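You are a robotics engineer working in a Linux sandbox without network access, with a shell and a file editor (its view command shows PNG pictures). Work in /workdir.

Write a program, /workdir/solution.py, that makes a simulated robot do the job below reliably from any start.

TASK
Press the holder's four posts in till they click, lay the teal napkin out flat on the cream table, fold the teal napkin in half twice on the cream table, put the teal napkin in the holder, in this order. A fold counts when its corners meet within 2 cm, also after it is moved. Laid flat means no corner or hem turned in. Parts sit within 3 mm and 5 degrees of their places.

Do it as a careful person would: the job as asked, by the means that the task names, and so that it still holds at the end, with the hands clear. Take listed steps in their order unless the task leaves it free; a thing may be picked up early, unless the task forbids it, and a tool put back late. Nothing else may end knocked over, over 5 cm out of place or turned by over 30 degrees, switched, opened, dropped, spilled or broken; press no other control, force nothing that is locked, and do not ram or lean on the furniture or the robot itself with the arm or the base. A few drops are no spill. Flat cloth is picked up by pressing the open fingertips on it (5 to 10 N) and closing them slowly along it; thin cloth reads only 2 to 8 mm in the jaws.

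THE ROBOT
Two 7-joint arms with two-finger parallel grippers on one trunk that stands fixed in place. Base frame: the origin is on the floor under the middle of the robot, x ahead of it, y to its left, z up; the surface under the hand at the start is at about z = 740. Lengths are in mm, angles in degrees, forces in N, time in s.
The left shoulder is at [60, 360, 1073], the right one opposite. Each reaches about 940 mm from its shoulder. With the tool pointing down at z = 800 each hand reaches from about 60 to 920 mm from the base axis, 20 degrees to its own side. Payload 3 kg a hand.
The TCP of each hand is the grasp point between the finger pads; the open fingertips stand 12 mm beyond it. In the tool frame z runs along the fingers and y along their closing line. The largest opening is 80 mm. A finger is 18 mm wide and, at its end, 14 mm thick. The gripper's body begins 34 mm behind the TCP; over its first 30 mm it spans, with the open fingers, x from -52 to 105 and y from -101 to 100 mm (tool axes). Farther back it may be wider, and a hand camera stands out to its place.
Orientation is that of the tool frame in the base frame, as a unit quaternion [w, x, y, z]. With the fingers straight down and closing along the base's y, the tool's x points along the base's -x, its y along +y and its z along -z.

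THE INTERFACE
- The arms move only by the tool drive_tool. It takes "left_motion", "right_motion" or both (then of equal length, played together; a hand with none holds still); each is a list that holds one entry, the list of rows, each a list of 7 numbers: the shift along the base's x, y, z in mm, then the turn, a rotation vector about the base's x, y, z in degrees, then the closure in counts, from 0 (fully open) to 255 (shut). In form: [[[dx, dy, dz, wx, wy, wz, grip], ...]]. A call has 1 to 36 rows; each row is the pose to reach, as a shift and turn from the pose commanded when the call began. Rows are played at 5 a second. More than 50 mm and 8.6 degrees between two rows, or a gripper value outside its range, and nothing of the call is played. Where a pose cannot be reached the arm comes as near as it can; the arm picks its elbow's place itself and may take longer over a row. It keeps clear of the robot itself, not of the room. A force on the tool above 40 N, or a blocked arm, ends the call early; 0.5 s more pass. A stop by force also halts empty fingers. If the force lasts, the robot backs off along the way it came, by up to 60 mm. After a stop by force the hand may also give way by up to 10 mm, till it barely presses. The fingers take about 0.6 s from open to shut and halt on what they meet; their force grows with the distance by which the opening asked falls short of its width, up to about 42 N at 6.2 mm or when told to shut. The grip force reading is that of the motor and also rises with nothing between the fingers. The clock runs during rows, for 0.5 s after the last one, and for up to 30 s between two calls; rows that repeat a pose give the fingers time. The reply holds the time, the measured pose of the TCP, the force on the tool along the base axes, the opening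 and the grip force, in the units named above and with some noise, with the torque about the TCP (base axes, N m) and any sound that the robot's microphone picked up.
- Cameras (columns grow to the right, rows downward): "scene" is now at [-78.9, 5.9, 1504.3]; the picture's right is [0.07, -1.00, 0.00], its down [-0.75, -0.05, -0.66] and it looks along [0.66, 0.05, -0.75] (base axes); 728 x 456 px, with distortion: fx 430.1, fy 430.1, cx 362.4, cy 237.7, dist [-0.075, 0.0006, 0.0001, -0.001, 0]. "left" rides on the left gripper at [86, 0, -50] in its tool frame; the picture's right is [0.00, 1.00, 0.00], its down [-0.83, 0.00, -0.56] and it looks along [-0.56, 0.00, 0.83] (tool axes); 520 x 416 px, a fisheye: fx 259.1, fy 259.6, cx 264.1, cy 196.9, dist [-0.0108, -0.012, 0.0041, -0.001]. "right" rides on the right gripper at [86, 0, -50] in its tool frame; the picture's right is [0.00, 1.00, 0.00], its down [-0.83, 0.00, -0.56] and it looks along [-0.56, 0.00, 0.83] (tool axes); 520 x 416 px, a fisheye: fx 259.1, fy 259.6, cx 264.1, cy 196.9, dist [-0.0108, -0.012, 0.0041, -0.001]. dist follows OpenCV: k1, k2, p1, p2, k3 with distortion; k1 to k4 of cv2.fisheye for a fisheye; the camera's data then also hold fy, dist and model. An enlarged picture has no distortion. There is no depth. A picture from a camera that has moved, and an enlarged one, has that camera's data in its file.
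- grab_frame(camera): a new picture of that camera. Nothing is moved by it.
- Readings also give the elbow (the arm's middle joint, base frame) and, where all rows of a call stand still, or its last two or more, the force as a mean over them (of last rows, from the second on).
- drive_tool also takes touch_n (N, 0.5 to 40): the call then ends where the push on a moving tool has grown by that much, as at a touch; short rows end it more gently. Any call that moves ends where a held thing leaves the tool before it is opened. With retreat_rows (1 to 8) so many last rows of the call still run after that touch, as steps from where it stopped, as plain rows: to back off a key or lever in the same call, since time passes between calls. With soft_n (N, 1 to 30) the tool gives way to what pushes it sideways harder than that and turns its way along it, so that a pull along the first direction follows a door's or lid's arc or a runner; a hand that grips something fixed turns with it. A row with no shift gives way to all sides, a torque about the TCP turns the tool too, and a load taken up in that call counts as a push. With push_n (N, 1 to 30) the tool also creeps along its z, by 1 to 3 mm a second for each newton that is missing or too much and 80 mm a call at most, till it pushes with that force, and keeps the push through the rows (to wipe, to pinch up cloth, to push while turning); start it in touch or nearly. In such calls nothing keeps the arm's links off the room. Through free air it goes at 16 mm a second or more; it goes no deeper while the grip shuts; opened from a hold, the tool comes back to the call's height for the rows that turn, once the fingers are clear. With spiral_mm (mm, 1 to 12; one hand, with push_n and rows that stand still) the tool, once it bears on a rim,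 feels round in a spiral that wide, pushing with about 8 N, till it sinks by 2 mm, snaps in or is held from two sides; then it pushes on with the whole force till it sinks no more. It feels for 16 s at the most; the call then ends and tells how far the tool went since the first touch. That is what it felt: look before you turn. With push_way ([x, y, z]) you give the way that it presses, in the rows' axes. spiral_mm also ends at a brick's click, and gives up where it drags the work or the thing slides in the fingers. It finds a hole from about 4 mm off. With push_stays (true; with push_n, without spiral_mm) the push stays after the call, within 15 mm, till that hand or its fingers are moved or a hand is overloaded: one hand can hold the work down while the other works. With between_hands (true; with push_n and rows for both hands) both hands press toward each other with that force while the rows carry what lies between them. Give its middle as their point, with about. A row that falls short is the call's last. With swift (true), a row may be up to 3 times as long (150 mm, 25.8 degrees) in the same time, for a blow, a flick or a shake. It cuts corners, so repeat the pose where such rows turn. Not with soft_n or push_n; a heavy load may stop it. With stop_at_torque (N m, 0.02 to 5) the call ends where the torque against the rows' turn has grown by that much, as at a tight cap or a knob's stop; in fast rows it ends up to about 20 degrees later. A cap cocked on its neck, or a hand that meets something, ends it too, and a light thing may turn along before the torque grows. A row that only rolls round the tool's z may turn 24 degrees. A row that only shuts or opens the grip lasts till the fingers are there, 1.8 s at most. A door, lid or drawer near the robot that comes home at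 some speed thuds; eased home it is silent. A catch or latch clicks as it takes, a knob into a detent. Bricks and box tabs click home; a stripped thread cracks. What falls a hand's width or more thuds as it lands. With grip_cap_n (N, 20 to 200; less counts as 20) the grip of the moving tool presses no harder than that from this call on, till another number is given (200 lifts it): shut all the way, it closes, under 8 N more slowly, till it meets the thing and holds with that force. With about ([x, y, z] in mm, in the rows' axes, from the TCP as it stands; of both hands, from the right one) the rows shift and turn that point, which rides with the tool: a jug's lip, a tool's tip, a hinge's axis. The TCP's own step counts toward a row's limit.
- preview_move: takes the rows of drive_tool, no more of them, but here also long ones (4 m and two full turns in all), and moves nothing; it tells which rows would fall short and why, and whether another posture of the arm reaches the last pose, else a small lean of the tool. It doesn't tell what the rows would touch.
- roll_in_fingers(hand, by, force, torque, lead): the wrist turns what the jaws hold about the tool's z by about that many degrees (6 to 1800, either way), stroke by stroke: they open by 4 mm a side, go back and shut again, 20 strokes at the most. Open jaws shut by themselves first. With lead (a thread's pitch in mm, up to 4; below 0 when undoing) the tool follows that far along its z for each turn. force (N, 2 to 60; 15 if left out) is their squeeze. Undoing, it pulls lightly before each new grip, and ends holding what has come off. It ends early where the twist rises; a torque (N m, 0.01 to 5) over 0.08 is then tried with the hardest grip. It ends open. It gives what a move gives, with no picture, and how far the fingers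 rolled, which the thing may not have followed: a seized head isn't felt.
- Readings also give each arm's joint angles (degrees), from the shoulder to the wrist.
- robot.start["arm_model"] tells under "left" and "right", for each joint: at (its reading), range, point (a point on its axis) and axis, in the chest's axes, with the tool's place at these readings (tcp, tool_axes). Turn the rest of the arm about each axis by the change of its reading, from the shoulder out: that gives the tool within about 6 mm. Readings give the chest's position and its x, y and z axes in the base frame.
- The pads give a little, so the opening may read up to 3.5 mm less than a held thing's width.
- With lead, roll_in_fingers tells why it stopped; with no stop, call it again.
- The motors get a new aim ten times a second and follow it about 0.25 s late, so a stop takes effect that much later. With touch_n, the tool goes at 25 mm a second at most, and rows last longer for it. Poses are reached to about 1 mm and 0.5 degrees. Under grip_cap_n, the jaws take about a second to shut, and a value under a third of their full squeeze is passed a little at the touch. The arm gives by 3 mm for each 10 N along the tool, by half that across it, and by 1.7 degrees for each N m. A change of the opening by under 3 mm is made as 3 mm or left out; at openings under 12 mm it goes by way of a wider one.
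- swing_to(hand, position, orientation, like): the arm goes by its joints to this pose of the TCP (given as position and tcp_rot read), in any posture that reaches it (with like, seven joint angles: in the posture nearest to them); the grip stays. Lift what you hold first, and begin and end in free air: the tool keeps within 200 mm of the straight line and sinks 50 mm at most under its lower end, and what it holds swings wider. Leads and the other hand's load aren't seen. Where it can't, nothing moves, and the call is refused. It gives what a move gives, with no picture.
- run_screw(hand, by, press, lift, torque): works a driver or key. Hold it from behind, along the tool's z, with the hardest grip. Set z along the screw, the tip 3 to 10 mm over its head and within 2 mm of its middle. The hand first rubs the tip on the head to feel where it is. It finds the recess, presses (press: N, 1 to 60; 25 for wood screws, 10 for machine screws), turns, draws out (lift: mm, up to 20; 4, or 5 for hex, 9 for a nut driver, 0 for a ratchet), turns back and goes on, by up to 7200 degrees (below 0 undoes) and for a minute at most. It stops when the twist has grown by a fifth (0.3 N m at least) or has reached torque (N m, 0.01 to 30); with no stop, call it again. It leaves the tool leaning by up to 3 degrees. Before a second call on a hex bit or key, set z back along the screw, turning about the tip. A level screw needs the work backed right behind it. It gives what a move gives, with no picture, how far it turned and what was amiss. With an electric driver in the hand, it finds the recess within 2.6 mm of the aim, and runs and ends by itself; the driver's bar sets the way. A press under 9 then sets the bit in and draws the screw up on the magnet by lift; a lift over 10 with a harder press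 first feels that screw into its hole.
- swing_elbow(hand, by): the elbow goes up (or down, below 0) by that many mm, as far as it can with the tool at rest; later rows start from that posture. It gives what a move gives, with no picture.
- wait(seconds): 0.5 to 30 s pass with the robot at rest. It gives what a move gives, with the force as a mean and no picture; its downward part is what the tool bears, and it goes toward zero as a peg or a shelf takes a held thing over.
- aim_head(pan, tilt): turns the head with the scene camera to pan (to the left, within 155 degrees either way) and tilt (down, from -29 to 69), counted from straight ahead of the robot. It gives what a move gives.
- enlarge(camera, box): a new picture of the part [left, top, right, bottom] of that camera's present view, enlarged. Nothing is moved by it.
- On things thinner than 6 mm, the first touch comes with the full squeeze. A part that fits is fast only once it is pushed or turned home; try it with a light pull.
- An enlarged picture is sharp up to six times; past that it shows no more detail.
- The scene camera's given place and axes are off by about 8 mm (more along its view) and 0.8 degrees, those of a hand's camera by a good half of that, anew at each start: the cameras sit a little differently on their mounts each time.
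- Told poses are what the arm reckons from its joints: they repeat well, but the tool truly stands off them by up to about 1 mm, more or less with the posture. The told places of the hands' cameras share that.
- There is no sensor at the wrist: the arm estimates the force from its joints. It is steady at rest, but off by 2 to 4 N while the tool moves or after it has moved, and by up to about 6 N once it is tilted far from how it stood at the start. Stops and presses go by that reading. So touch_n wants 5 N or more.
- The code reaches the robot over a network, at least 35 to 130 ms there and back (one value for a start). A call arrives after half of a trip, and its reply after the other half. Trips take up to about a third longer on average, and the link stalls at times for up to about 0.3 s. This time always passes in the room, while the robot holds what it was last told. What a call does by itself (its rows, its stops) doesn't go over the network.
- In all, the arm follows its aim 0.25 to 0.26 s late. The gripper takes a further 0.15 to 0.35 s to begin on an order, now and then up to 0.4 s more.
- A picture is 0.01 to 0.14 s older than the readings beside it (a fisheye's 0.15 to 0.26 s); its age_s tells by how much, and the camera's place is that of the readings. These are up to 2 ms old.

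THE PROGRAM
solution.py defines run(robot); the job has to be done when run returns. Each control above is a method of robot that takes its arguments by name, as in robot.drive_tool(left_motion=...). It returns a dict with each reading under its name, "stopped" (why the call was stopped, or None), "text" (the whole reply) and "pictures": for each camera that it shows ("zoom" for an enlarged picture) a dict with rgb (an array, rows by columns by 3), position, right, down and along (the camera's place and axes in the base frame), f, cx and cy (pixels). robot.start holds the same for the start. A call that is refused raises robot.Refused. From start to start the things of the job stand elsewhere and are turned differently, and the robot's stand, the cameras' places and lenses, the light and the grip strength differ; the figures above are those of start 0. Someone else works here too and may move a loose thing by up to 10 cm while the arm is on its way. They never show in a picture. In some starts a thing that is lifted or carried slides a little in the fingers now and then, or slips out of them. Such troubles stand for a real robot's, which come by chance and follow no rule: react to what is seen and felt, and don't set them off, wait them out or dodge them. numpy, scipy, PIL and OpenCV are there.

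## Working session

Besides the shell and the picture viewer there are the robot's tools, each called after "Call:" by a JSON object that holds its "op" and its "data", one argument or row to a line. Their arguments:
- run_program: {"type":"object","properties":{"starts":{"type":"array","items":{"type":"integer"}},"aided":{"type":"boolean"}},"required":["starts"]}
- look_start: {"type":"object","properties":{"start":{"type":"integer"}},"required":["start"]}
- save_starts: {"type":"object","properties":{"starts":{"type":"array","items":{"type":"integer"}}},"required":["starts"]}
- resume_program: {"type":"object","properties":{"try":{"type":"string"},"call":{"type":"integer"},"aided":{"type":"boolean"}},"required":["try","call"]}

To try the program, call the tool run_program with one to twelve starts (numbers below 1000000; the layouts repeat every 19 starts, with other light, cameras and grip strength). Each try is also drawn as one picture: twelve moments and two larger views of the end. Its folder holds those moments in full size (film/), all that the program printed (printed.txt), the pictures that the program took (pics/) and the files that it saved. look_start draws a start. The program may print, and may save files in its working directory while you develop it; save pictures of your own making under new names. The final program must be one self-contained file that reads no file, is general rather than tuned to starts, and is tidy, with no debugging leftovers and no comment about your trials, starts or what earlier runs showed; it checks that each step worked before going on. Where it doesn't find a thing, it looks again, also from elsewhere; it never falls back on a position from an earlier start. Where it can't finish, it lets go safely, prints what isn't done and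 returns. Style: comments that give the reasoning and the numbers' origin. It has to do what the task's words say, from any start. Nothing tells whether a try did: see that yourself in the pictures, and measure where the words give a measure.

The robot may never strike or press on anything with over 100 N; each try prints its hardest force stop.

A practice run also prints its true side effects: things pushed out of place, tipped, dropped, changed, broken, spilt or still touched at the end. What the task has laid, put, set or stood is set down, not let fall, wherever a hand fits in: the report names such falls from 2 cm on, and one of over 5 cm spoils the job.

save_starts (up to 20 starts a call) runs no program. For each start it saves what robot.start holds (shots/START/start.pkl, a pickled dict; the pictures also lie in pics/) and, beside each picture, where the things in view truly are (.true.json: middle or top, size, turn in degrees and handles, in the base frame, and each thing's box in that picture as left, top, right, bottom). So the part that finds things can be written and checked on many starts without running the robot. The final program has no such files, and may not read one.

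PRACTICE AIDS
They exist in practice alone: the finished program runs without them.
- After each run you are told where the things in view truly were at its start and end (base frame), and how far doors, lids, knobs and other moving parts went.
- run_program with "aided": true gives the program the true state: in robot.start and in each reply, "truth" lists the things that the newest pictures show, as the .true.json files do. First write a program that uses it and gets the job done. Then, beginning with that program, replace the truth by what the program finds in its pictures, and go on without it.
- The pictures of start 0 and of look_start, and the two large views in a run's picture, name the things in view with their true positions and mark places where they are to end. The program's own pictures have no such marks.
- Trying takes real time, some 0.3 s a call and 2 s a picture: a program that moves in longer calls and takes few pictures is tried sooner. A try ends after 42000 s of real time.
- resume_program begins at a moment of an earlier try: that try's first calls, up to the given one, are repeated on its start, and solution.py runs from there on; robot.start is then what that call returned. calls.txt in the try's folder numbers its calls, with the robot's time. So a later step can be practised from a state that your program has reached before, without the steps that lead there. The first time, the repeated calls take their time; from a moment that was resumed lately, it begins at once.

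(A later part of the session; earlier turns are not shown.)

```bash
cd /workdir; cat src/f_cloth.py
```

```text
# ---- Handling cloth ----

PINCH_JAWS = 44.0           # narrower jaws raise no ridge in a cloth this stiff
PINCH_PUSH = 7.0            # the task gives 5 to 10 N
HEM_INSET, HEM_FOOT = 4.0, 11.0     # a hem is held so far in from it, with so much beyond the outer finger
FULL_JAWS = 14.0            # one layer reads about 1.8 in the jaws, a ridge of several up to 12
ARM_GAP = 185.0             # arms that come closer dodge each other, the left elbow toward the wall
TOUCH_Z = TABLE_Z + TIP     # the TCP with the fingertips on the table
OVER_POSTS = 835.0          # the TCP with the fingertips 10 mm over a post
# A brush, as (way out from a corner's tip, fingertips over the table): high enough to turn a
# standing flap of 16 mm over by its tip, and then down on that flap.
BRUSH = ((-40, 6), (-12, 9), (12, 9), (12, 1))
SLOPE = 7.0                 # a hem that comes down from 30 mm goes out by so much, or its slack would stay as a ridge
LOOSE_JAWS = 18.0           # a standing crease then only leans on one finger
GLIDE_GAP, GLIDE_JAWS, GLIDE_PUSH = 240.0, 60.0, 5.0    # four fingertips in a row then span most of the napkin


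class Pinch:
    """Where open jaws come down on the cloth, and the angle across which they close; if `free`, others will do.

    The hand shifts by `sweep` as they close; at half the jaws' width one finger stands still and the other rakes.
    A pinch that has to be exact names the `corner` (place, way inward, way along) by which it is set.
    Of its `tilts`, those near `tilt` are the best. The wrist should keep its `bend`: nearly straight,
    the arm misjudges its push.
    """

    def __init__(self, place, angle, jaws=PINCH_JAWS, sweep=(0.0, 0.0), free=False, corner=None,
                 tilts=(0, 6, -6, 12, -15, 22, -28), tilt=0, push=PINCH_PUSH, bend=24.0):
        self.place, self.angle, self.jaws, self.free, self.tilt = np.array(place), angle, jaws, free, tilt
        self.sweep, self.corner, self.tilts, self.push, self.bend = np.array(sweep), corner, tilts, push, bend


def hem_pinch(corner, inward, along):
    """Rakes a single corner along its hem, so that no more than a short foot is left beyond the fingers."""
    return Pinch(corner + HEM_INSET * inward + (PINCH_JAWS / 2 + HEM_FOOT) * along, angle_of(inward),
                 sweep=PINCH_JAWS / 2 * along, corner=(corner, inward, along))


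def crease_pinches(rim, ahead):
    """Both hands' pinches on the line across the strip from that place on its hems; they lean apart to stand so close.

    Both layers buckle: the right fingers press on the first crease, and the left ones with their outer edges on the
    lower half's bare margin. From wider jaws the ridge comes flat-topped and falls over to one side.
    """
    return {hand: Pinch(rim - depth * left_of(ahead), angle_of(ahead) + 90, 47.0, tilts=tilts, tilt=tilts[0], push=9.0, bend=15.0)
            for hand, depth, tilts in (("left", 9, (18, 15, 11)), ("right", 168, (9, 12, 6, 2)))}


def arm_gap(poses):
    """The least distance between the middles of two arms, from above the hands to the elbows."""
    def line(hand, pose):
        wrist, z = wrist_of(hand, pose), pose.rot[:, 2]
        joints = np.array([pose.p - 150 * z, pose.p - WRIST_BACK * z, wrist, elbow_of(hand, wrist)])
        return np.linspace(joints[:-1], joints[1:], 12).reshape(-1, 3)

    return spatial.distance.cdist(*itertools.starmap(line, poses.items())).min() if len(poses) == 2 else np.inf


class Hold:
    """The hands that hold the cloth, moving as one body. Its angle is square to the line between them;
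    a single hand turns and leans with its arm."""

    def __init__(self, poses):
        places = [poses[hand].p[:2] for hand in HANDS if hand in poses]
        self.middle, self.gap = np.mean(places, 0), dist(places[0], places[-1])
        self.angle = wrap(angle_of(places[0] - places[-1]) - 90) if self.gap else bearing(*poses, self.middle)
        self.yaws = {hand: pose.yaw - self.angle for hand, pose in poses.items()}
        # Hands that stand close keep their lean along that line, which holds their wrists apart.
        self.splays = {hand: pose.lean @ heading(self.angle + 90) if 0 < self.gap < 220 else 0.0 for hand, pose in poses.items()}

    def poses(self, middle, z, angle=0.0, prefer=0.0):
        """The hands' poses there, leaning along that angle as nearly as preferred as their reach allows; or None."""
        angle = angle if self.gap else bearing(*self.yaws, middle)
        ahead = heading(angle)
        places = {hand: middle + SIDE[hand] * self.gap / 2 * left_of(ahead) for hand in self.yaws}
        # Where a wrist runs out of turn, it twists the cloth a little.
        yaws = {hand: np.clip(np.clip(yaw + angle, *(bearing(hand, places[hand]) + 0.99 * np.array(ROLL_RANGE[hand]))),
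                              yaw + angle - 20, yaw + angle + 20) for hand, yaw in self.yaws.items()}
        # The right hand may lean back some more, to keep its wrist off the left forearm.
        for lean, duck in itertools.product((0, 8, -8, 16, -16, 24, -24, 32, -32, 40, -40, 48, 56),
                                            (0, 8, 16, 24) if self.gap and angle < -20 else (0,)):
            poses = {hand: Pose(at(places[hand], z), yaws[hand],
                                (prefer + lean - duck * (hand == "right")) * ahead + self.splays[hand] * left_of(ahead))
                     for hand in places}
            if all(reaches(hand, pose) for hand, pose in poses.items()) and arm_gap(poses) >= ARM_GAP:
                return poses
        return None

    def lift_way(self, middle, z, angle=0.0):
        """Up by 200 mm at the most, and on in an even turn to that place."""
        low = min(z, TOUCH_Z + 200)
        return [self.poses(self.middle + t * (middle - self.middle), low + t * (z - low),
                           self.angle + t * (angle - self.angle)) for t in np.linspace(0, 1, 5)]


def shifted(poses, shifts):
    """The hands' poses, each shifted level. Hands that stand close keep their gap, or the arms would dodge each other."""
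    hold = Hold(poses)
    if 0 < hold.gap < 175:
        line = left_of(heading(hold.angle))
        mean = np.mean([shift @ line for shift in shifts.values()])
        shifts = {hand: shift + (mean - shift @ line) * line for hand, shift in shifts.items()}
    return {hand: pose.moved(at(shifts[hand], 0)) for hand, pose in poses.items()}


class Hands:
    """Pinches, carries and lets go of the napkin."""

    def __init__(self, room):
        self.room, self.rig = room, room.rig
        self.pinches = {}
        self.raked = {}     # to which side of its heading each hand has raked: 1, -1, or 0 for a plain pinch

    # -- planning --

    @staticmethod
    def apart(poses):
        """Whether the hands' bodies keep 8 mm between them, and the arms as much as the robot wants."""
        if arm_gap(poses) < ARM_GAP:
            return False
        body = np.vstack([np.reshape(np.meshgrid(*map(np.linspace, low, high, (4, 9, 3))), (3, -1)).T
                          for low, high in HAND_BOXES])
        return all(np.linalg.norm(own - np.clip(own, low, high), axis=1).min() > 8
                   for own in ((one.p + body @ one.rot.T - other.p) @ other.rot
                               for one, other in itertools.permutations(poses.values(), 2))
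                   for low, high in HAND_BOXES)

    def passable(self, way):
        """Whether shut hands may stand at each of a list of {hand: pose}."""
        return all(way) and all(all(self.room.clear(hand, pose, 0.0) for hand, pose in poses.items()) and self.apart(poses)
                                for poses in way)

    def stances(self, hand, pinch):
        """(cost, pose) of the best ways in which a hand can make that pinch."""
        out = []
        for turn in np.arange(-360, 361, 22.5 if pinch.free else 180):
            yaw = wrap(pinch.angle, 180) + turn
            poses = (tilted(at(pinch.place, self.room.level_at(pinch.place) + dip(tilt)), yaw, tilt) for tilt in pinch.tilts)
            poses = (pose for pose in poses if self.room.clear(hand, pose, pinch.jaws)
                     and wrist_bend(hand, pose) > pinch.bend * (1.0 if pinch.free else 0.75))
            out += [(0.3 * abs(wrap(turn, 90)) + abs(pose.tilt - pinch.tilt) ** 1.1 + 0.1 * abs(yaw - bearing(hand, pinch.place))
                     + 20 * (wrist_bend(hand, pose) < pinch.bend), pose)
                    for pose in itertools.islice(poses, 1 if pinch.free else None)]
        return sorted(out, key=lambda option: option[0])[:7 if pinch.free else None]

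    def approach(self, poses):
        """The way to over those poses; the wrists do their turning while the hands are still far apart."""
        def between(hand, along, turned):
            start, end = self.rig.pose(hand), poses[hand].at_height(TRAVEL_Z + 30)
            turn = start.blend(end, turned)
            return Pose(start.blend(end, along).p, turn.yaw, turn.lean)

        return [{hand: between(hand, *shares) for hand in poses} for shares in ((0.3, 0.5), (0.6, 1), (1, 1))]

    def plan(self, pinches, route):
        """The best poses for {hand: pinch} from which `route` finds the hold a clear way; or None."""
        options = itertools.product(*(self.stances(hand, pinch) for hand, pinch in pinches.items()))
        previews = 0
        for option in sorted(options, key=lambda option: sum(cost for cost, _ in option)):
            poses = {hand: pose for hand, (_, pose) in zip(pinches, option)}
            way = self.apart(poses) and route(Hold(poses))
            if way and self.passable(way):
                if self.rig.can_follow(self.approach(poses) + [poses] + way):
                    return poses
                previews += 1
                if previews == 3:
                    break
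        return None

    # -- moving --

    def holds(self, hand):
        return EMPTY_JAWS < self.rig.width(hand) < FULL_JAWS

    def poses(self, hands=None):
        return {hand: self.rig.pose(hand) for hand in hands or self.pinches}

    def shift(self, by, hands=None, **options):
        return self.rig.go({hand: pose.moved(by) for hand, pose in self.poses(hands).items()}, **options)

    def untwist(self):
        """Rows twist the left arm bit by bit, which would send its elbow to the wall once the hand is drawn in."""
        if "left" in self.pinches and self.rig.now["left_joint angles"][2] < -8:
            self.room.untwist(9.0)

    def hover(self, pinches, poses):
        """Takes the open hands to over their poses; False if they didn't get there."""
        self.pinches = dict(pinches)
        jaws = max(pinch.jaws for pinch in pinches.values())
        way = self.approach(poses)
        self.rig.follow({h: [stop[h] for stop in way] + [pose.at_height(TRAVEL_Z)] for h, pose in poses.items()},
                        speed=225, opening=jaws, rest=1)
        self.untwist()
        return all(dist(self.rig.pose(h).p, pose.at_height(TRAVEL_Z).p) < 8 for h, pose in poses.items())

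    def descend(self, poses, jaws=None):
        """Comes down to those poses; from a post's height on by touch, since things may have been moved."""
        self.rig.go({h: pose.at_height(max(min(self.rig.pose(h).p[2], OVER_POSTS), pose.p[2] + 20)) for h, pose in poses.items()},
                    speed=150, opening=jaws)
        self.rig.go(poses, speed=40, touch_n=12)

    def press(self, force, hands):
        """Lets the hands creep down till they push with that force."""
        for _ in range(5):
            self.rig.play({h: [(self.rig.pose(h), self.rig.opening[h])] * 5 for h in hands}, push_n=force, push_way=STRAIGHT_DOWN)
            if min(self.rig.force(hand)[2] for hand in hands) > 0.7 * force:
                break

    def work_jaws(self, opening, shifts, push=0.0):
        """Takes the jaws evenly to an opening while each hand of {hand: shift} shifts level, with that push if any.

        A fingertip that moves on the bare table may judder, which reads as a push and ends the call; then it goes on.
        """
        starts, done = {hand: self.rig.opening[hand] for hand in shifts}, dict.fromkeys(shifts, 0.0)

        def row(hand, pose, t):
            return pose.moved(at((t - done[hand]) * shifts[hand], 0)), starts[hand] + t * (opening - starts[hand])

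        for _ in range(5):
            rows = max(2, math.ceil(10 * (1 - min(done.values()))))
            steps = {h: [row(h, pose, t) for t in [*np.linspace(done[h], 1, rows + 1)[1:], 1, 1]]
                     for h, pose in self.poses(shifts).items()}
            if not self.rig.play(steps, **(dict(push_n=push, push_way=STRAIGHT_DOWN) if push else {}))["stopped"]:
                break
            for hand in shifts:
                done[hand] = np.clip((self.rig.width(hand) - starts[hand]) / (opening - starts[hand]), 0, 1)
                self.rig.opening[hand] = self.rig.width(hand) if self.rig.width(hand) > 12 else opening
            if push:
                self.press(push, shifts)

    def pinch(self, poses, jaws=None):
        """From above, presses the fingers on the cloth, closes them and lifts a little; True if all hold."""
        pinches = {hand: self.pinches[hand] for hand in poses}
        self.raked.update({h: round(unit(pinches[h].sweep) @ heading(pose.yaw + 90)) for h, pose in poses.items()})
        self.descend({h: pose.moved(10 * UP) for h, pose in poses.items()}, jaws)
        l0 = [self.rig.pose(h).lean for h in poses]  # DEV
        push = max(pinch.push for pinch in pinches.values())
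        self.press(min(push, PINCH_PUSH), poses)
        off = [np.r_[self.rig.pose(h).p[2] - poses[h].p[2], self.rig.pose(h).lean - l] for h, l in zip(poses, l0)]; f = [self.rig.force(h)[2] for h in poses] + [self.rig.now["left_joint angles"][k] for k in (2, 5)]  # DEV
        if push > PINCH_PUSH:   # in two stages, since the hand creeps the faster the more is missing
            self.press(push, poses)
        self.work_jaws(0.0, {h: pinch.sweep for h, pinch in pinches.items()}, push)
        self.rig.go({h: Pose(self.rig.pose(h).p + 20 * UP, pose.yaw, pose.lean) for h, pose in poses.items()}, speed=60)
        log("  pinch", *poses.values(), "off", *off, "F", np.array(f), "w", [self.rig.width(h) for h in poses], "t", self.rig.now["time_s"])  # DEV
        return all(map(self.holds, poses))

    def unpinch(self, poses):
        """Undoes a pinch made at those poses: opening under a push draws the ridge flat again."""
        self.descend({h: pose.moved(at(self.pinches[h].sweep, 10)) for h, pose in poses.items()})
        self.press(GLIDE_PUSH, poses)
        self.work_jaws(max(pinch.jaws for pinch in self.pinches.values()) + 16, {h: -self.pinches[h].sweep for h in poses}, GLIDE_PUSH)
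        self.rise()

    def carry(self, way, speed, rest=1):
        """Takes the hands through a list of {hand: pose}; True if they get to its end and still hold.

        A call also ends early where a part of the cloth slips or an elbow has to dodge, so it goes on from there.
        """
        way = list(filter(None, way))
        for _ in range(4 if way else 0):
            way = [self.poses()] + way
            reply = self.rig.follow({h: [poses[h] for poses in way[1:]] for h in self.pinches}, speed, rest=rest)
            now = self.poses()
            if all(dist(now[h].p, way[-1][h].p) < 8 for h in now) or not all(map(self.holds, now)):
                if not all(map(self.holds, now)): log("  lost", now, [self.rig.width(h) for h in now])  # DEV
                return all(map(self.holds, now))
            log("  short", now, [l for l in reply["text"].splitlines() if "out of reach" in l])  # DEV
            leg = np.argmin([sum(dist(a[h].p, now[h].p) + dist(now[h].p, b[h].p) - dist(a[h].p, b[h].p) for h in now)
                             for a, b in zip(way, way[1:])])
            if "blocked" in str(reply["stopped"]) or max(np.linalg.norm(self.rig.force(hand)) for hand in now) > 25:
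                self.rig.go({h: pose.blend(way[leg][h], 40 / max(dist(pose.p, way[leg][h].p), 40)) for h, pose in now.items()})
                self.room.mind_elbow("left")
                break
            way = way[leg + 1:]
        return False

    def fling(self, way):
        """Comes to rest at the first of a list of {hand: pose} and goes through the others in one row each."""
        if not (all(way) and self.carry(way[:1], 150, rest=6)):
            return False
        rows = {hand: [pose] for hand, pose in self.poses().items()}
        for (hand, poses), (last, stop) in itertools.product(rows.items(), zip(way, way[1:])):
            turn = math.hypot(stop[hand].yaw - poses[-1].yaw, dist(stop[hand].lean, poses[-1].lean))
            turned = poses[-1].blend(stop[hand], 22 / max(turn, 22))       # a swift row may turn by 25 degrees
            poses.append(Pose(poses[-1].p + stop[hand].p - last[hand].p, turned.yaw, turned.lean))
        t = self.rig.now["time_s"]  # DEV
        self.rig.play({h: [(pose, self.rig.opening[h]) for pose in poses[1:]] for h, poses in rows.items()}, swift=True)
        log("  fling", round(self.rig.now["time_s"] - t, 1), Hold(way[0]).middle, [round(dist(self.rig.pose(h).p, way[-1][h].p)) for h in rows])  # DEV
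        return all(map(self.holds, rows))

    def draw_taut(self, most, ease):
        """Parts the hands slowly till the cloth pulls, and eases off, or till they are `most` apart."""
        hold = Hold(self.poses())

        def part(by, **options):
            way = at(left_of(heading(hold.angle)) * by / 2, 0)
            return self.rig.go({h: pose.moved(SIDE[h] * way) for h, pose in self.poses().items()}, **options)

        if len(self.pinches) == 2 and hold.gap < most and part(most - hold.gap, speed=14, touch_n=6)["stopped"]:
            f = [self.rig.force(h)[1] for h in HANDS]  # DEV
            part(-ease, speed=40)
            log("  taut", round(hold.gap), round(Hold(self.poses()).gap), np.array(f), np.array([self.rig.force(h)[1] for h in HANDS]))  # DEV

    def set_down(self):
        """Where a carry has ended early, one hand keeps the cloth and takes it down to the middle of the lane."""
        high = [h for h, pose in self.poses().items() if self.holds(h) and pose.p[2] > self.room.level_at(pose.p) + TIP + 40]
        if high:
            hand = max(high, key=HANDS.index)
            log("  set down", self.poses())  # DEV
            if self.pinches.pop(OTHER[hand], None):
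                self.rig.set_jaws([OTHER[hand]], PINCH_JAWS)
                self.room.park([OTHER[hand]])
            spot = np.array([self.room.table[0] - 20, self.room.lane])
            goal = self.room.pose_at(hand, at(within_reach(hand, spot, 730.0), OVER_POSTS))
            self.room.travel(hand, goal, TOUCH_Z + 250, speed=150)
            self.descend({hand: goal.at_height(self.room.level_at(goal.p) + TIP + 14)})

    def rise(self):
        self.shift(40 * UP, speed=70)
        self.rig.go({h: pose.at_height(max(pose.p[2], TRAVEL_Z + 55)) for h, pose in self.poses().items()})

    def let_go(self, way=-1):
        """Opens the jaws and rises. After a rake the finger that stood still does so again; with `way` 1, the other."""
        self.set_down()
        jaws = min(FULL_OPEN, 14 + max(pinch.jaws for pinch in self.pinches.values()))
        self.work_jaws(jaws, {h: way * self.raked[h] * jaws / 2 * heading(pose.yaw + 90) for h, pose in self.poses().items()})
        self.rise()

    def loosen(self):
        """Sets a laid fold's crease down and draws the rear fingers back from it."""
        self.shift(-4 * UP, speed=25)
        self.shift(at(-LOOSE_JAWS / 3 * heading(Hold(self.poses()).angle), 0), opening=LOOSE_JAWS, rest=8)

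    def tighten(self):
        """Takes that crease again; True if both hands hold."""
        self.shift(at(LOOSE_JAWS / 3 * heading(Hold(self.poses()).angle), 0), opening=0.0, rest=5)
        return all(map(self.holds, HANDS))

    def iron_out(self, out):
        """From 30 mm up, lays a hem down that faces `out`, and draws its corners out under the outer fingers.

        The hands come down inward, so the feet beyond the fingers trail and cannot tuck under.
        """
        line = left_of(heading(Hold(self.poses()).angle))
        self.rig.go({h: Pose(at(pose.p[:2] + SLOPE * out - SIDE[h] * 12 * line, TOUCH_Z + 6), pose.yaw, pose.lean)
                     for h, pose in self.poses().items()}, speed=40)
        self.press(4.0, HANDS)
        probe(self, "down")  # DEV
        jaws = PINCH_JAWS + HEM_FOOT + 3
        self.work_jaws(jaws, {h: SIDE[h] * (12 + jaws / 2) * line for h in HANDS}, 4.0)
        self.rise()

    def heap_aside(self, outline, avoid):
        """Lifts the napkin by a pinch near its middle, but off the places to avoid, and heaps it on open table."""
        spot = self.room.open_spot(130.0)

        def route(hold):
            return [hold.poses(place, TOUCH_Z + z) for place, z in
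                    ((hold.middle, 150), (hold.middle, 350), (spot - [50, 0], 350), (spot, 150), (spot + [40, 0], 25))]

        places = [place for place in Chart(outline.middle, 120.0, 20.0).grid(0)[..., :2].reshape(-1, 2)
                  if outline.depth(place) > 20 and all(dist(place, other) > 45 for other in avoid)]
        for place, hand in itertools.product(sorted(places, key=lambda place: dist(place, outline.middle)), HANDS):
            pinches = {hand: Pinch(place, 0, 56.0, free=True)}
            poses = self.plan(pinches, route)
            if poses:
                if self.hover(pinches, poses) and self.pinch(poses):
                    self.carry(route(Hold(self.poses())), 120)
                return self.let_go()

    def glide_way(self, stops):
        """The list of {hand: pose} as the middle between the hands goes through those (x, y, angle); or None."""
        stops, ways = np.vstack([np.linspace(a, b, 4) for a, b in zip(stops, stops[1:])]), []
        for hand in HANDS:
            options = ([tilted(at(placed((0, SIDE[hand] * GLIDE_GAP / 2), stop), TABLE_Z + dip(tilt)), stop[2], tilt) for stop in stops]
                       for tilt in (0, -8, 8, -16, 16, -24, -30))
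            ways.append(next((way for way in options if all(
                self.room.clear(hand, pose, GLIDE_JAWS) and wrist_bend(hand, pose) > 22 for pose in way)), []))
        return [dict(zip(HANDS, poses)) for poses in zip(*ways)] or None

    def glide(self, way):
        """From just above, presses the open fingers on the lying cloth and slides it along that way; this leaves no crease."""
        self.rig.go({hand: pose.moved(40 * UP) for hand, pose in way[0].items()}, speed=150)
        self.descend({hand: pose.moved(10 * UP) for hand, pose in way[0].items()})
        self.press(GLIDE_PUSH, HANDS)
        self.rig.follow({hand: [poses[hand].at_height(pose.p[2]) for poses in way[1:]] for hand, pose in self.poses().items()},
                        speed=55, rest=2, push_n=GLIDE_PUSH, push_way=STRAIGHT_DOWN)
        log("  glide", *self.poses().values(), [round(dist(self.rig.pose(h).p, way[-1][h].p)) for h in HANDS], *(self.rig.force(h) for h in HANDS))  # DEV
        self.shift(40 * UP, speed=100)

    def stroke(self, place, out):
        """(hand, pose to look from, poses of a brush outward over a corner); or None.

        The camera stands over the cloth, since from outside a flap that stands up would look like the point.
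        """
        strokes = []
        for hand, tilt, turn in itertools.product(HANDS, (0, 12, -15, 22, -28), range(-180, 181, 15)):
            yaw = bearing(hand, place) + turn
            cost = abs(tilt) + 0.05 * abs(turn) - 10 * SIDE[hand] * out[1] - 60 * min(heading(yaw) @ out, 0.3)
            strokes.append((cost, hand, yaw, tilt))
        for _, hand, yaw, tilt in sorted(strokes):
            way = [tilted(at(place + step * out, TABLE_Z + dip(tilt) + gap), yaw, tilt) for step, gap in BRUSH]
            lookout = tilted(at(place - 70 * out + (50 - 2.8 * tilt) * heading(yaw), TRAVEL_Z), yaw, tilt)
            if (all(self.room.clear(hand, pose, 0.0) for pose in (way[0], way[-1], lookout))
                    and all(reaches(hand, pose.at_height(TRAVEL_Z + 55)) for pose in (way[0], lookout))):
                return hand, lookout, way
        return None

    def brush(self, hand, way):
        """Makes that stroke with shut fingers, and rests on the corner, since a crease gives slowly."""
        self.descend({hand: way[0]}, 0.0)
        self.rig.follow({hand: way[1:]}, speed=25, rest=8, touch_n=12)
        self.shift(25 * UP, [hand], speed=80)
```

```bash
cd /workdir/src && PYTHONPATH=/tmp python3 - <<'E'
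from ed import F
F('g_napkin.py').rep('''    def mend(self, outline, doubtful):''','''    def square_up(self, outline):
        """Slides the napkin to where both hands can best take its near hem."""
        angle, x = wrap(outline.box[2], 90), self.hem_x + NAPKIN / 2 + 10
        lead = 80 * np.sign(x - outline.box[0])
        log(" square up")  # DEV
        self.slide(outline, [(*(outline.box[:2] + lead * heading(angle)), angle), (x + lead, self.room.lane, 0)])

    def mend(self, outline, doubtful):''').rep('''        poses = self.hands.plan(pinches, route)
        sights = poses and self.sight(outline, pinches, poses)
        if not sights: log("  no edge"''','''        poses = self.hands.plan(pinches, route)
        sights = self.sight(outline, pinches, poses) if poses else self.square_up(outline)
        if not sights: log("  no edge"''').rep('''                    hands.iron_out(-ahead)
                    return corner_views(self)  # DEV
            hands.let_go()''','''                    hands.iron_out(-ahead)
                    corner_views(self)  # DEV
                    return
            hands.let_go()''').save()
E
cd /workdir; cat src/zdev.py; cat /tmp/m1.py | head -40
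```

```text
SAVED=[]
def nap(rig):
    t=rig.now.get('truth') or []; t=t['things'] if isinstance(t,dict) else t
    return next((x for x in t if x['name']=='teal napkin'),None)
def corners(rig):
    n=nap(rig); return None if n is None else np.array(n['own_corners'])
def keep(room,tag,v,camera='scene'):
    SAVED.append(dict(tag=tag,camera=camera,picture=dict(v.picture,rgb=cv2.imencode('.jpg',v.rgb,[cv2.IMWRITE_JPEG_QUALITY,95,cv2.IMWRITE_JPEG_SAMPLING_FACTOR,cv2.IMWRITE_JPEG_SAMPLING_FACTOR_444])[1]),t=room.rig.now['time_s'],mount=room.rig.mount[camera],cream=room.cream[camera],truth=nap(room.rig),table=room.table,holder=room.holder,block=room.block))
def dump_state(room):
    pickle.dump(dict(mount=room.rig.mount,cream=room.cream,table=room.table,holder=room.holder,block=room.block,home=room.home,lane=room.lane,seated=room.seated),open('state.pkl','wb'))
def restore(room):
    import base64
    s=pickle.loads(base64.b64decode(STATE)); room.rig.mount.update(s.pop('mount')); room.__dict__.update(s); dump_state(room)
def told(rig):
    n=nap(rig)
    if n is None: return ''
    C=np.array(n['own_corners']); d=lambda i,j: round(dist(C[i],C[j]))
    return f"| open {n['lies_open']} top {n['top_z']:.0f} hems {d(0,1)} {d(1,2)} {d(2,3)} {d(3,0)} diag {d(0,2)} {d(1,3)} z {C[:,2].astype(int)}"
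def centring(rig,poses,ahead,offset):
    C=corners(rig)
    if C is None: return ''
    C=C[:,:2]; s=C@ahead; lo,hi=C[s<s.mean()],C[s>=s.mean()]; a=left_of(ahead); out=[]
    for h,p in poses.items():
        f=lambda S: np.interp(p.p[:2]@a,*zip(*sorted((c@a,c@ahead) for c in S))) if np.ptp(S@a)>100 else (S@ahead).mean()
        out.append(round(float(p.p[:2]@ahead-(f(lo)+f(hi))/2),1))
    return out,'border ok' if (C[0]-C.mean(0))@offset>0 else 'BORDER WRONG'
HOLDERS=np.array([[604, -82], [653, -169], [452, -187], [489, -148], [570, -197], [602, -277], [557, -118], [490, -12], [662, -166], [627, -216], [660, -147], [669, -214], [530, -87], [694, -195], [519, -75], [468, -175], [546, -122], [789, -148], [729, -228]])
def K(room): return int(np.argmin(np.linalg.norm(HOLDERS-room.home[:2],axis=1)))
def corner_truth(rig,view,place):
    C=corners(rig)
    if C is None: return ''
    k=int(np.argmin(np.linalg.norm(C[:,:2]-place,axis=1))); out=unit(C[k,:2]-C[:,:2].mean(0))
    return f"c{k} out {(C[k,:2]-place)@out:.0f} z {C[k,2]-740:.0f}"
def near_truth(rig,place,ahead,across):
    C=corners(rig)
    if C is None: return ''
    return [(k,round((c[:2]-place)@ahead),round((c[:2]-place)@across)) for k,c in enumerate(C) if dist(c[:2],place)<45 and c[2]<770]
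def probe(H,tag):
    rig=H.rig
    if 'truth' not in rig.now: return
    for h in H.pinches: keep(H.room,tag,rig.look(h),h)
    C=corners(rig)
    if C is None: return
    hold=Hold(H.poses()); h=next(iter(H.pinches)); a=hold.angle if hold.gap else wrap(rig.pose(h).yaw,180); F=np.array([at(heading(a),0),at(heading(a+90),0),UP])
    log('  @'+tag,round(hold.gap),[rig.width(h) for h in H.pinches],[(F@(c-rig.pose(h).p)).round().astype(int).tolist() for c in C])
def gaps(rig,tag,ahead):
    rig.look('scene'); C=corners(rig)
    if C is None: return
    F=np.array([at(ahead,0),at(left_of(ahead),0),UP]); base=C[np.argmin(C[:,2])]
    log('  #'+tag,'max',round(max(dist(a,b) for a in C for b in C)),[(F@(c-base)).round().astype(int).tolist() for c in C])
def top_view(n,outline,tag):
    room=n.room; h='right'; yaw=bearing(h,outline.box[:2])
    room.travel(h,Pose(at(outline.box[:2]-10*heading(yaw),1000),yaw,-12*heading(yaw)) if dist(outline.box[:2],SHOULDER[h][:2])<650 else Pose(at(outline.box[:2]-20*heading(yaw),1000),yaw),rest=1)
    keep(room,'top_'+tag,room.look(h),h); room.park()
def corner_views(n):
    room=n.room; rig=n.rig; C=corners(rig)
    for h,p in n.hands.poses().items(): pass
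    hold=Hold(n.hands.poses()); rig.go({h:p.at_height(TRAVEL_Z).moved(at(40*heading(hold.angle),0)) for h,p in n.hands.poses().items()},rest=2)
    for h in HANDS: keep(room,'f1corner',room.look(h),h)
o=n.see()
print(bool(n.scrape(o)))
o=n.lay_flat(); n.fold_first(o)
rb.cloth=(np.r_[n.spot,35],372,182); o=n.see(); print(n.strip_misfit(o))
n.fetch_holder=lambda: n.room.__setattr__('holder',np.array([548,n.room.table[1]-298,30.]))
print(n.fold_and_load(o))
```

```bash
cd /workdir && python3 src/build.py z0.py cap=1500 && timeout 500 python3 /tmp/mock.py /tmp/m1.py 2>&1 | tail -3
```

```text
2711 lines
True
7.76983642578125
False
```

Call:
{"op": "run_program", "data": {
  "starts": [84,85,86,87,88,89,90,91,92,93,94,95],
  "aided": true
}}

```text
start 84: the program ran to its end; ended at 1503 s after 845 calls; force stops 0; side effects: nh napkin is still touched; picture: runs/153_start84/film.png
truly, at the start (base frame, mm): napkin holder middle [662.0, -166.0, 749.0], turned -159.0 degrees; beech post middle [471.0, 411.0, 778.0], turned -111.0 degrees; beech post middle [518.0, 393.0, 778.0], turned -111.0 degrees; beech post middle [564.0, 375.0, 778.0], turned -111.0 degrees; beech post middle [611.0, 357.0, 778.0], turned -111.0 degrees; teal napkin middle [540.0, 145.0, 761.0], its own corners [[470.0, 153.0, 741.0], [574.0, 43.0, 742.0], [544.0, 207.0, 798.0], [519.0, 263.0, 742.0]], 16% lying open; cream table top [670.0, 20.0, 740.0], turned -90.0 degrees; holder top [662.0, -166.0, 758.0], turned -159.0 degrees; drilled block middle [541.0, 384.0, 749.0], turned -111.0 degrees
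truly, at the end (base frame, mm): napkin holder middle [742.0, -336.0, 749.0], turned 176.0 degrees; beech post middle [734.0, -457.0, 779.0], turned -74.0 degrees; beech post middle [864.0, -344.0, 779.0], turned -154.0 degrees; beech post middle [751.0, -214.0, 779.0], turned -151.0 degrees; beech post middle [621.0, -328.0, 779.0], turned -165.0 degrees; teal napkin middle [626.0, 86.0, 1038.0], its own corners [[591.0, -146.0, 1102.0], [681.0, 78.0, 894.0], [624.0, 283.0, 1077.0], [601.0, 110.0, 898.0]], 17% lying open; cream table top [670.0, 20.0, 740.0], turned -90.0 degrees; holder top [742.0, -336.0, 758.0], turned 176.0 degrees; drilled block middle [541.0, 384.0, 749.0], turned -111.0 degrees
truly, parts that move: drink can ring pull turns from 0 (shut) to 100 (open) degrees: -0 at the start, -0 to -0 on the way, -0 at the end

start 85: the program ran to its end; ended at 1507 s after 917 calls; force stops 0; side effects: none; picture: runs/153_start85/film.png
truly, at the start (base frame, mm): napkin holder middle [627.0, -217.0, 749.0], turned -7.0 degrees; beech post middle [588.0, 363.0, 778.0], turned -69.0 degrees; beech post middle [635.0, 381.0, 778.0], turned -69.0 degrees; beech post middle [681.0, 400.0, 778.0], turned -69.0 degrees; beech post middle [728.0, 418.0, 778.0], turned -69.0 degrees; teal napkin middle [585.0, 126.0, 763.0], its own corners [[520.0, 112.0, 741.0], [644.0, 35.0, 742.0], [511.0, 169.0, 769.0], [507.0, 239.0, 741.0]], 17% lying open; cream table top [670.0, 20.0, 740.0], turned -90.0 degrees; holder top [627.0, -217.0, 758.0], turned -7.0 degrees; drilled block middle [658.0, 390.0, 749.0], turned -69.0 degrees
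truly, at the end (base frame, mm): napkin holder middle [547.0, -281.0, 749.0], turned 31.0 degrees; beech post middle [652.0, -218.0, 779.0], turned -91.0 degrees; beech post middle [610.0, -385.0, 779.0], turned -137.0 degrees; beech post middle [442.0, -343.0, 779.0], turned -86.0 degrees; beech post middle [484.0, -176.0, 779.0], turned -131.0 degrees; teal napkin middle [550.0, -275.0, 762.0], its own corners [[425.0, -244.0, 766.0], [437.0, -240.0, 771.0], [446.0, -220.0, 760.0], [448.0, -237.0, 759.0]], 26% lying open; cream table top [670.0, 20.0, 740.0], turned -90.0 degrees; holder top [547.0, -281.0, 758.0], turned 31.0 degrees
truly, parts that move: drink can ring pull turns from 0 (shut) to 100 (open) degrees: -0 at the start, -0 to -0 on the way, -0 at the end

start 86: the program ran to its end; ended at 1501 s after 896 calls; force stops 1, the hardest at 66 N; side effects: nh napkin is still touched; picture: runs/153_start86/film.png
truly, at the start (base frame, mm): napkin holder middle [660.0, -147.0, 749.0], turned -4.0 degrees; beech post middle [491.0, 335.0, 778.0], turned -82.0 degrees; beech post middle [541.0, 342.0, 778.0], turned -82.0 degrees; beech post middle [590.0, 350.0, 778.0], turned -82.0 degrees; beech post middle [640.0, 357.0, 778.0], turned -82.0 degrees; teal napkin middle [615.0, 203.0, 764.0], its own corners [[531.0, 192.0, 741.0], [639.0, 83.0, 742.0], [626.0, 292.0, 747.0], [586.0, 328.0, 741.0]], 18% lying open; cream table top [670.0, 20.0, 740.0], turned -90.0 degrees; holder top [660.0, -147.0, 758.0], turned -4.0 degrees; drilled block middle [565.0, 346.0, 749.0], turned -82.0 degrees
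truly, at the end (base frame, mm): napkin holder middle [544.0, -277.0, 749.0], turned 32.0 degrees; beech post middle [647.0, -211.0, 779.0], turned -94.0 degrees; beech post middle [441.0, -342.0, 779.0], turned 165.0 degrees; beech post middle [479.0, -173.0, 779.0], turned -85.0 degrees; beech post middle [609.0, -380.0, 779.0], turned -3.0 degrees; teal napkin middle [479.0, 6.0, 758.0], its own corners [[433.0, -5.0, 741.0], [432.0, 17.0, 741.0], [443.0, 6.0, 742.0], [450.0, 14.0, 741.0]], 16% lying open; cream table top [670.0, 20.0, 740.0], turned -90.0 degrees; holder top [544.0, -277.0, 758.0], turned 32.0 degrees; drilled block middle [565.0, 346.0, 749.0], turned -82.0 degrees; drink can ring pull middle [603.0, -623.0, 1024.0], turned to -0.0 degrees (shut 0.0, open 100.0); drink can middle [598.0, -620.0, 968.0], turned -120.0 degrees
truly, parts that move: drink can ring pull turns from 0 (shut) to 100 (open) degrees: -0 at the start, -0 to -0 on the way, -0 at the end

start 87: the program ran to its end; ended at 899 s after 588 calls; force stops 0; side effects: none; picture: runs/153_start87/film.png
truly, at the start (base frame, mm): napkin holder middle [669.0, -214.0, 749.0], turned -94.0 degrees; beech post middle [608.0, 372.0, 778.0], turned -101.0 degrees; beech post middle [657.0, 362.0, 778.0], turned -101.0 degrees; beech post middle [706.0, 352.0, 778.0], turned -101.0 degrees; beech post middle [755.0, 342.0, 778.0], turned -101.0 degrees; teal napkin middle [649.0, 181.0, 763.0], its own corners [[565.0, 176.0, 741.0], [666.0, 65.0, 741.0], [644.0, 150.0, 794.0], [603.0, 307.0, 741.0]], 20% lying open; cream table top [770.0, 20.0, 740.0], turned -90.0 degrees; holder top [669.0, -214.0, 758.0], turned -94.0 degrees; drilled block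 middle [682.0, 357.0, 749.0], turned -101.0 degrees
truly, at the end (base frame, mm): napkin holder middle [674.0, -208.0, 749.0], turned -92.0 degrees; beech post middle [670.0, -330.0, 779.0], turned 121.0 degrees; beech post middle [796.0, -212.0, 779.0], turned 128.0 degrees; beech post middle [552.0, -204.0, 779.0], turned -136.0 degrees; beech post middle [678.0, -86.0, 779.0], turned -123.0 degrees; teal napkin middle [677.0, -207.0, 762.0], its own corners [[593.0, -116.0, 761.0], [594.0, -107.0, 759.0], [597.0, -100.0, 759.0], [610.0, -115.0, 758.0]], 26% lying open; cream table top [770.0, 20.0, 740.0], turned -90.0 degrees; holder top [674.0, -208.0, 758.0], turned -92.0 degrees
truly, parts that move: drink can ring pull turns from 0 (shut) to 100 (open) degrees: -0 at the start, -0 to -0 on the way, -0 at the end

start 88: the program ran to its end; ended at 1501 s after 881 calls; force stops 0; side effects: nh napkin is still touched; picture: runs/153_start88/film.png
truly, at the start (base frame, mm): napkin holder middle [530.0, -86.0, 749.0], turned 89.0 degrees; beech post middle [510.0, 451.0, 778.0], turned -116.0 degrees; beech post middle [555.0, 429.0, 778.0], turned -116.0 degrees; beech post middle [600.0, 407.0, 778.0], turned -116.0 degrees; beech post middle [645.0, 386.0, 778.0], turned -116.0 degrees; teal napkin middle [564.0, 234.0, 761.0], its own corners [[481.0, 232.0, 764.0], [567.0, 115.0, 742.0], [587.0, 325.0, 754.0], [542.0, 364.0, 741.0]], 21% lying open; cream table top [620.0, 70.0, 740.0], turned -90.0 degrees; holder top [530.0, -86.0, 758.0], turned 89.0 degrees; drilled block middle [578.0, 418.0, 749.0], turned -116.0 degrees
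truly, at the end (base frame, mm): napkin holder middle [742.0, -284.0, 749.0], turned 86.0 degrees; beech post middle [621.0, -276.0, 779.0], turned -130.0 degrees; beech post middle [750.0, -162.0, 779.0], turned -128.0 degrees; teal napkin middle [749.0, 108.0, 747.0], its own corners [[699.0, 92.0, 741.0], [777.0, 266.0, 740.0], [563.0, 169.0, 741.0], [698.0, -82.0, 741.0]], 50% lying open; cream table top [620.0, 70.0, 740.0], turned -90.0 degrees; holder top [742.0, -284.0, 758.0], turned 86.0 degrees; drilled block middle [578.0, 418.0, 749.0], turned -116.0 degrees
truly, parts that move: drink can ring pull turns from 0 (shut) to 100 (open) degrees: -0 at the start, -0 to -0 on the way, -0 at the end

start 89: the program ran to its end; ended at 1501 s after 945 calls; force stops 0; side effects: nh napkin is still touched; picture: runs/153_start89/film.png
truly, at the start (base frame, mm): napkin holder middle [694.0, -195.0, 749.0], turned -16.0 degrees; beech post middle [601.0, 320.0, 778.0], turned -79.0 degrees; beech post middle [650.0, 330.0, 779.0], turned -79.0 degrees; beech post middle [699.0, 339.0, 778.0], turned -79.0 degrees; beech post middle [748.0, 349.0, 778.0], turned -79.0 degrees; teal napkin middle [655.0, 217.0, 766.0], its own corners [[589.0, 202.0, 741.0], [706.0, 115.0, 753.0], [639.0, 191.0, 812.0], [574.0, 306.0, 779.0]], 16% lying open; cream table top [770.0, 20.0, 740.0], turned -90.0 degrees; holder top [694.0, -195.0, 758.0], turned -16.0 degrees; drilled block middle [674.0, 335.0, 749.0], turned -79.0 degrees
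truly, at the end (base frame, mm): napkin holder middle [746.0, -331.0, 749.0], turned -2.0 degrees; beech post middle [867.0, -336.0, 779.0], turned -32.0 degrees; beech post middle [750.0, -209.0, 779.0], turned -80.0 degrees; beech post middle [741.0, -453.0, 779.0], turned -110.0 degrees; beech post middle [624.0, -326.0, 779.0], turned -122.0 degrees; teal napkin middle [642.0, 80.0, 742.0], its own corners [[460.0, -62.0, 740.0], [463.0, 223.0, 740.0], [826.0, 260.0, 741.0], [819.0, -108.0, 741.0]], 92% lying open; cream table top [770.0, 20.0, 740.0], turned -90.0 degrees; holder top [746.0, -331.0, 758.0], turned -2.0 degrees; drilled block middle [672.0, 349.0, 749.0], turned -85.0 degrees
truly, parts that move: drink can ring pull turns from 0 (shut) to 100 (open) degrees: -0 at the start, -0 to -0 on the way, -0 at the end

start 90: the program ran to its end; ended at 1469 s after 890 calls; force stops 1, the hardest at 50 N; side effects: none; picture: runs/153_start90/film.png
truly, at the start (base frame, mm): napkin holder middle [519.0, -75.0, 749.0], turned 15.0 degrees; beech post middle [467.0, 458.0, 778.0], turned -89.0 degrees; beech post middle [517.0, 460.0, 778.0], turned -89.0 degrees; beech post middle [567.0, 461.0, 778.0], turned -89.0 degrees; beech post middle [617.0, 462.0, 778.0], turned -89.0 degrees; teal napkin middle [459.0, 201.0, 767.0], its own corners [[388.0, 167.0, 745.0], [512.0, 99.0, 741.0], [444.0, 160.0, 820.0], [405.0, 347.0, 741.0]], 17% lying open; cream table top [620.0, 70.0, 740.0], turned -90.0 degrees; holder top [519.0, -75.0, 758.0], turned 15.0 degrees; drilled block middle [542.0, 460.0, 749.0], turned -89.0 degrees
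truly, at the end (base frame, mm): napkin holder middle [521.0, -75.0, 749.0], turned 17.0 degrees; beech post middle [487.0, 41.0, 779.0], turned -126.0 degrees; beech post middle [404.0, -110.0, 779.0], turned -142.0 degrees; beech post middle [638.0, -41.0, 779.0], turned -126.0 degrees; beech post middle [556.0, -192.0, 779.0], turned 129.0 degrees; teal napkin middle [524.0, -75.0, 762.0], its own corners [[409.0, -14.0, 759.0], [414.0, -10.0, 759.0], [426.0, -5.0, 759.0], [418.0, -16.0, 763.0]], 26% lying open; cream table top [620.0, 70.0, 740.0], turned -90.0 degrees; holder top [521.0, -75.0, 758.0], turned 17.0 degrees; drink can ring pull middle [553.0, -573.0, 1024.0], turned to -0.0 degrees (shut 0.0, open 100.0); drink can middle [548.0, -570.0, 968.0], turned -120.0 degrees
truly, parts that move: drink can ring pull turns from 0 (shut) to 100 (open) degrees: -0 at the start, -0 to -0 on the way, -0 at the end

start 91: the program ran to its end; ended at 1506 s after 853 calls; force stops 2, the hardest at 53 N; side effects: nh napkin is still touched; picture: runs/153_start91/film.png
truly, at the start (base frame, mm): napkin holder middle [468.0, -175.0, 749.0], turned -46.0 degrees; beech post middle [491.0, 335.0, 778.0], turned -92.0 degrees; beech post middle [541.0, 333.0, 778.0], turned -92.0 degrees; beech post middle [591.0, 332.0, 778.0], turned -92.0 degrees; beech post middle [641.0, 330.0, 778.0], turned -92.0 degrees; teal napkin middle [532.0, 186.0, 760.0], its own corners [[474.0, 135.0, 746.0], [595.0, 81.0, 748.0], [514.0, 290.0, 769.0], [414.0, 277.0, 741.0]], 23% lying open; cream table top [570.0, 20.0, 740.0], turned -90.0 degrees; holder top [468.0, -175.0, 758.0], turned -46.0 degrees; drilled block middle [566.0, 332.0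, 749.0], turned -92.0 degrees
truly, at the end (base frame, mm): napkin holder middle [546.0, -275.0, 749.0], turned -59.0 degrees; beech post middle [609.0, -380.0, 779.0], turned -158.0 degrees; beech post middle [483.0, -171.0, 779.0], turned -157.0 degrees; beech post middle [650.0, -212.0, 779.0], turned -145.0 degrees; beech post middle [441.0, -339.0, 779.0], turned -164.0 degrees; teal napkin middle [580.0, 66.0, 744.0], its own corners [[400.0, 42.0, 741.0], [639.0, 239.0, 741.0], [637.0, 233.0, 742.0], [414.0, 37.0, 747.0]], 44% lying open; cream table top [570.0, 20.0, 740.0], turned -90.0 degrees; holder top [546.0, -275.0, 758.0], turned -59.0 degrees; drilled block middle [566.0, 333.0, 749.0], turned -92.0 degrees
truly, parts that move: drink can ring pull turns from 0 (shut) to 100 (open) degrees: -0 at the start, -0 to -0 on the way, -0 at the end

start 92: the program ran to its end; ended at 1506 s after 854 calls; force stops 6, the hardest at 65 N; side effects: nh napkin is still touched; picture: runs/153_start92/film.png
truly, at the start (base frame, mm): napkin holder middle [546.0, -122.0, 749.0], turned -94.0 degrees; beech post middle [317.0, 365.0, 778.0], turned -98.0 degrees; beech post middle [367.0, 358.0, 778.0], turned -98.0 degrees; beech post middle [416.0, 352.0, 778.0], turned -98.0 degrees; beech post middle [466.0, 345.0, 778.0], turned -98.0 degrees; teal napkin middle [467.0, 211.0, 762.0], its own corners [[387.0, 223.0, 741.0], [462.0, 109.0, 742.0], [444.0, 224.0, 805.0], [435.0, 329.0, 744.0]], 18% lying open; cream table top [570.0, 20.0, 740.0], turned -90.0 degrees; holder top [546.0, -122.0, 758.0], turned -94.0 degrees; drilled block middle [391.0, 355.0, 749.0], turned -98.0 degrees
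truly, at the end (base frame, mm): napkin holder middle [739.0, -335.0, 749.0], turned -96.0 degrees; beech post middle [725.0, -457.0, 779.0], turned -87.0 degrees; beech post middle [860.0, -349.0, 779.0], turned -89.0 degrees; beech post middle [618.0, -322.0, 779.0], turned -144.0 degrees; beech post middle [752.0, -214.0, 779.0], turned -129.0 degrees; teal napkin middle [520.0, 161.0, 754.0], its own corners [[485.0, 129.0, 741.0], [500.0, 193.0, 749.0], [590.0, 129.0, 741.0], [583.0, 12.0, 754.0]], 26% lying open; cream table top [570.0, 20.0, 740.0], turned -90.0 degrees; holder top [739.0, -335.0, 758.0], turned -96.0 degrees; drilled block middle [391.0, 354.0, 749.0], turned -97.0 degrees; drink can ring pull middle [503.0, -623.0, 1024.0], turned to -0.0 degrees (shut 0.0, open 100.0); drink can middle [498.0, -620.0, 968.0], turned -120.0 degrees
truly, parts that move: drink can ring pull turns from 0 (shut) to 100 (open) degrees: -0 at the start, -0 to -0 on the way, -0 at the end

start 93: the program ran to its end; ended at 1501 s after 859 calls; force stops 1, the hardest at 40 N; side effects: none; picture: runs/153_start93/film.png
truly, at the start (base frame, mm): napkin holder middle [789.0, -148.0, 749.0], turned -139.0 degrees; beech post middle [634.0, 333.0, 778.0], turned -59.0 degrees; beech post middle [677.0, 359.0, 778.0], turned -59.0 degrees; beech post middle [720.0, 385.0, 778.0], turned -59.0 degrees; beech post middle [763.0, 411.0, 778.0], turned -59.0 degrees; teal napkin middle [638.0, 154.0, 761.0], its own corners [[578.0, 133.0, 741.0], [674.0, 39.0, 742.0], [628.0, 227.0, 783.0], [602.0, 303.0, 741.0]], 20% lying open; cream table top [770.0, 20.0, 740.0], turned -90.0 degrees; holder top [789.0, -148.0, 758.0], turned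 -139.0 degrees; drilled block middle [699.0, 372.0, 749.0], turned -59.0 degrees
truly, at the end (base frame, mm): napkin holder middle [740.0, -332.0, 749.0], turned 175.0 degrees; beech post middle [861.0, -343.0, 779.0], turned 86.0 degrees; beech post middle [728.0, -453.0, 779.0], turned 75.0 degrees; beech post middle [751.0, -210.0, 779.0], turned -164.0 degrees; beech post middle [618.0, -320.0, 779.0], turned 63.0 degrees; teal napkin middle [575.0, -21.0, 743.0], its own corners [[803.0, -156.0, 745.0], [482.0, -107.0, 741.0], [459.0, 219.0, 749.0], [460.0, -134.0, 741.0]], 53% lying open; cream table top [770.0, 20.0, 740.0], turned -90.0 degrees; drilled block middle [713.0, 325.0, 749.0], turned -57.0 degrees
truly, parts that move: drink can ring pull turns from 0 (shut) to 100 (open) degrees: -0 at the start, -0 to -0 on the way, -0 at the end

start 94: the program ran to its end; ended at 1501 s after 921 calls; force stops 0; side effects: none; picture: runs/153_start94/film.png
truly, at the start (base frame, mm): napkin holder middle [729.0, -228.0, 749.0], turned 179.0 degrees; beech post middle [601.0, 374.0, 778.0], turned -81.0 degrees; beech post middle [650.0, 382.0, 778.0], turned -81.0 degrees; beech post middle [700.0, 389.0, 778.0], turned -81.0 degrees; beech post middle [749.0, 397.0, 778.0], turned -81.0 degrees; teal napkin middle [659.0, 144.0, 759.0], its own corners [[580.0, 145.0, 752.0], [627.0, 26.0, 741.0], [686.0, 213.0, 778.0], [682.0, 274.0, 741.0]], 21% lying open; cream table top [770.0, 20.0, 740.0], turned -90.0 degrees; holder top [729.0, -228.0, 758.0], turned 179.0 degrees; drilled block middle [675.0, 385.0, 749.0], turned -81.0 degrees
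truly, at the end (base frame, mm): napkin holder middle [550.0, -277.0, 749.0], turned -149.0 degrees; beech post middle [654.0, -214.0, 779.0], turned 154.0 degrees; beech post middle [446.0, -341.0, 779.0], turned -96.0 degrees; beech post middle [486.0, -173.0, 779.0], turned -83.0 degrees; beech post middle [613.0, -382.0, 779.0], turned 139.0 degrees; teal napkin middle [554.0, -275.0, 763.0], its own corners [[425.0, -238.0, 762.0], [437.0, -246.0, 764.0], [445.0, -233.0, 759.0], [432.0, -248.0, 759.0]], 26% lying open; cream table top [770.0, 20.0, 740.0], turned -90.0 degrees; holder top [550.0, -277.0, 758.0], turned -149.0 degrees
truly, parts that move: drink can ring pull turns from 0 (shut) to 100 (open) degrees: -0 at the start, -0 to -0 on the way, -0 at the end

start 95: the program ran to its end; ended at 1503 s after 878 calls; force stops 0; side effects: none; picture: runs/153_start95/film.png
truly, at the start (base frame, mm): napkin holder middle [604.0, -82.0, 749.0], turned -96.0 degrees; beech post middle [518.0, 466.0, 778.0], turned -97.0 degrees; beech post middle [567.0, 459.0, 778.0], turned -97.0 degrees; beech post middle [617.0, 453.0, 778.0], turned -97.0 degrees; beech post middle [667.0, 446.0, 778.0], turned -97.0 degrees; teal napkin middle [692.0, 213.0, 761.0], its own corners [[634.0, 244.0, 756.0], [653.0, 94.0, 747.0], [706.0, 264.0, 787.0], [718.0, 359.0, 741.0]], 20% lying open; cream table top [720.0, 70.0, 740.0], turned -90.0 degrees; holder top [604.0, -82.0, 758.0], turned -96.0 degrees; drilled block middle [592.0, 456.0, 749.0], turned -97.0 degrees
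truly, at the end (base frame, mm): napkin holder middle [740.0, -283.0, 749.0], turned -94.0 degrees; beech post middle [730.0, -405.0, 779.0], turned -139.0 degrees; beech post middle [861.0, -292.0, 779.0], turned -125.0 degrees; beech post middle [618.0, -274.0, 779.0], turned 125.0 degrees; beech post middle [749.0, -162.0, 779.0], turned -119.0 degrees; teal napkin middle [599.0, 164.0, 742.0], its own corners [[780.0, 357.0, 741.0], [793.0, -10.0, 742.0], [419.0, -29.0, 741.0], [447.0, 322.0, 741.0]], 97% lying open; cream table top [720.0, 70.0, 740.0], turned -90.0 degrees; holder top [740.0, -283.0, 758.0], turned -94.0 degrees; drilled block middle [592.0, 456.0, 749.0], turned -97.0 degrees
truly, parts that move: drink can ring pull turns from 0 (shut) to 100 (open) degrees: -0 at the start, -0 to -0 on the way, -0 at the end
```

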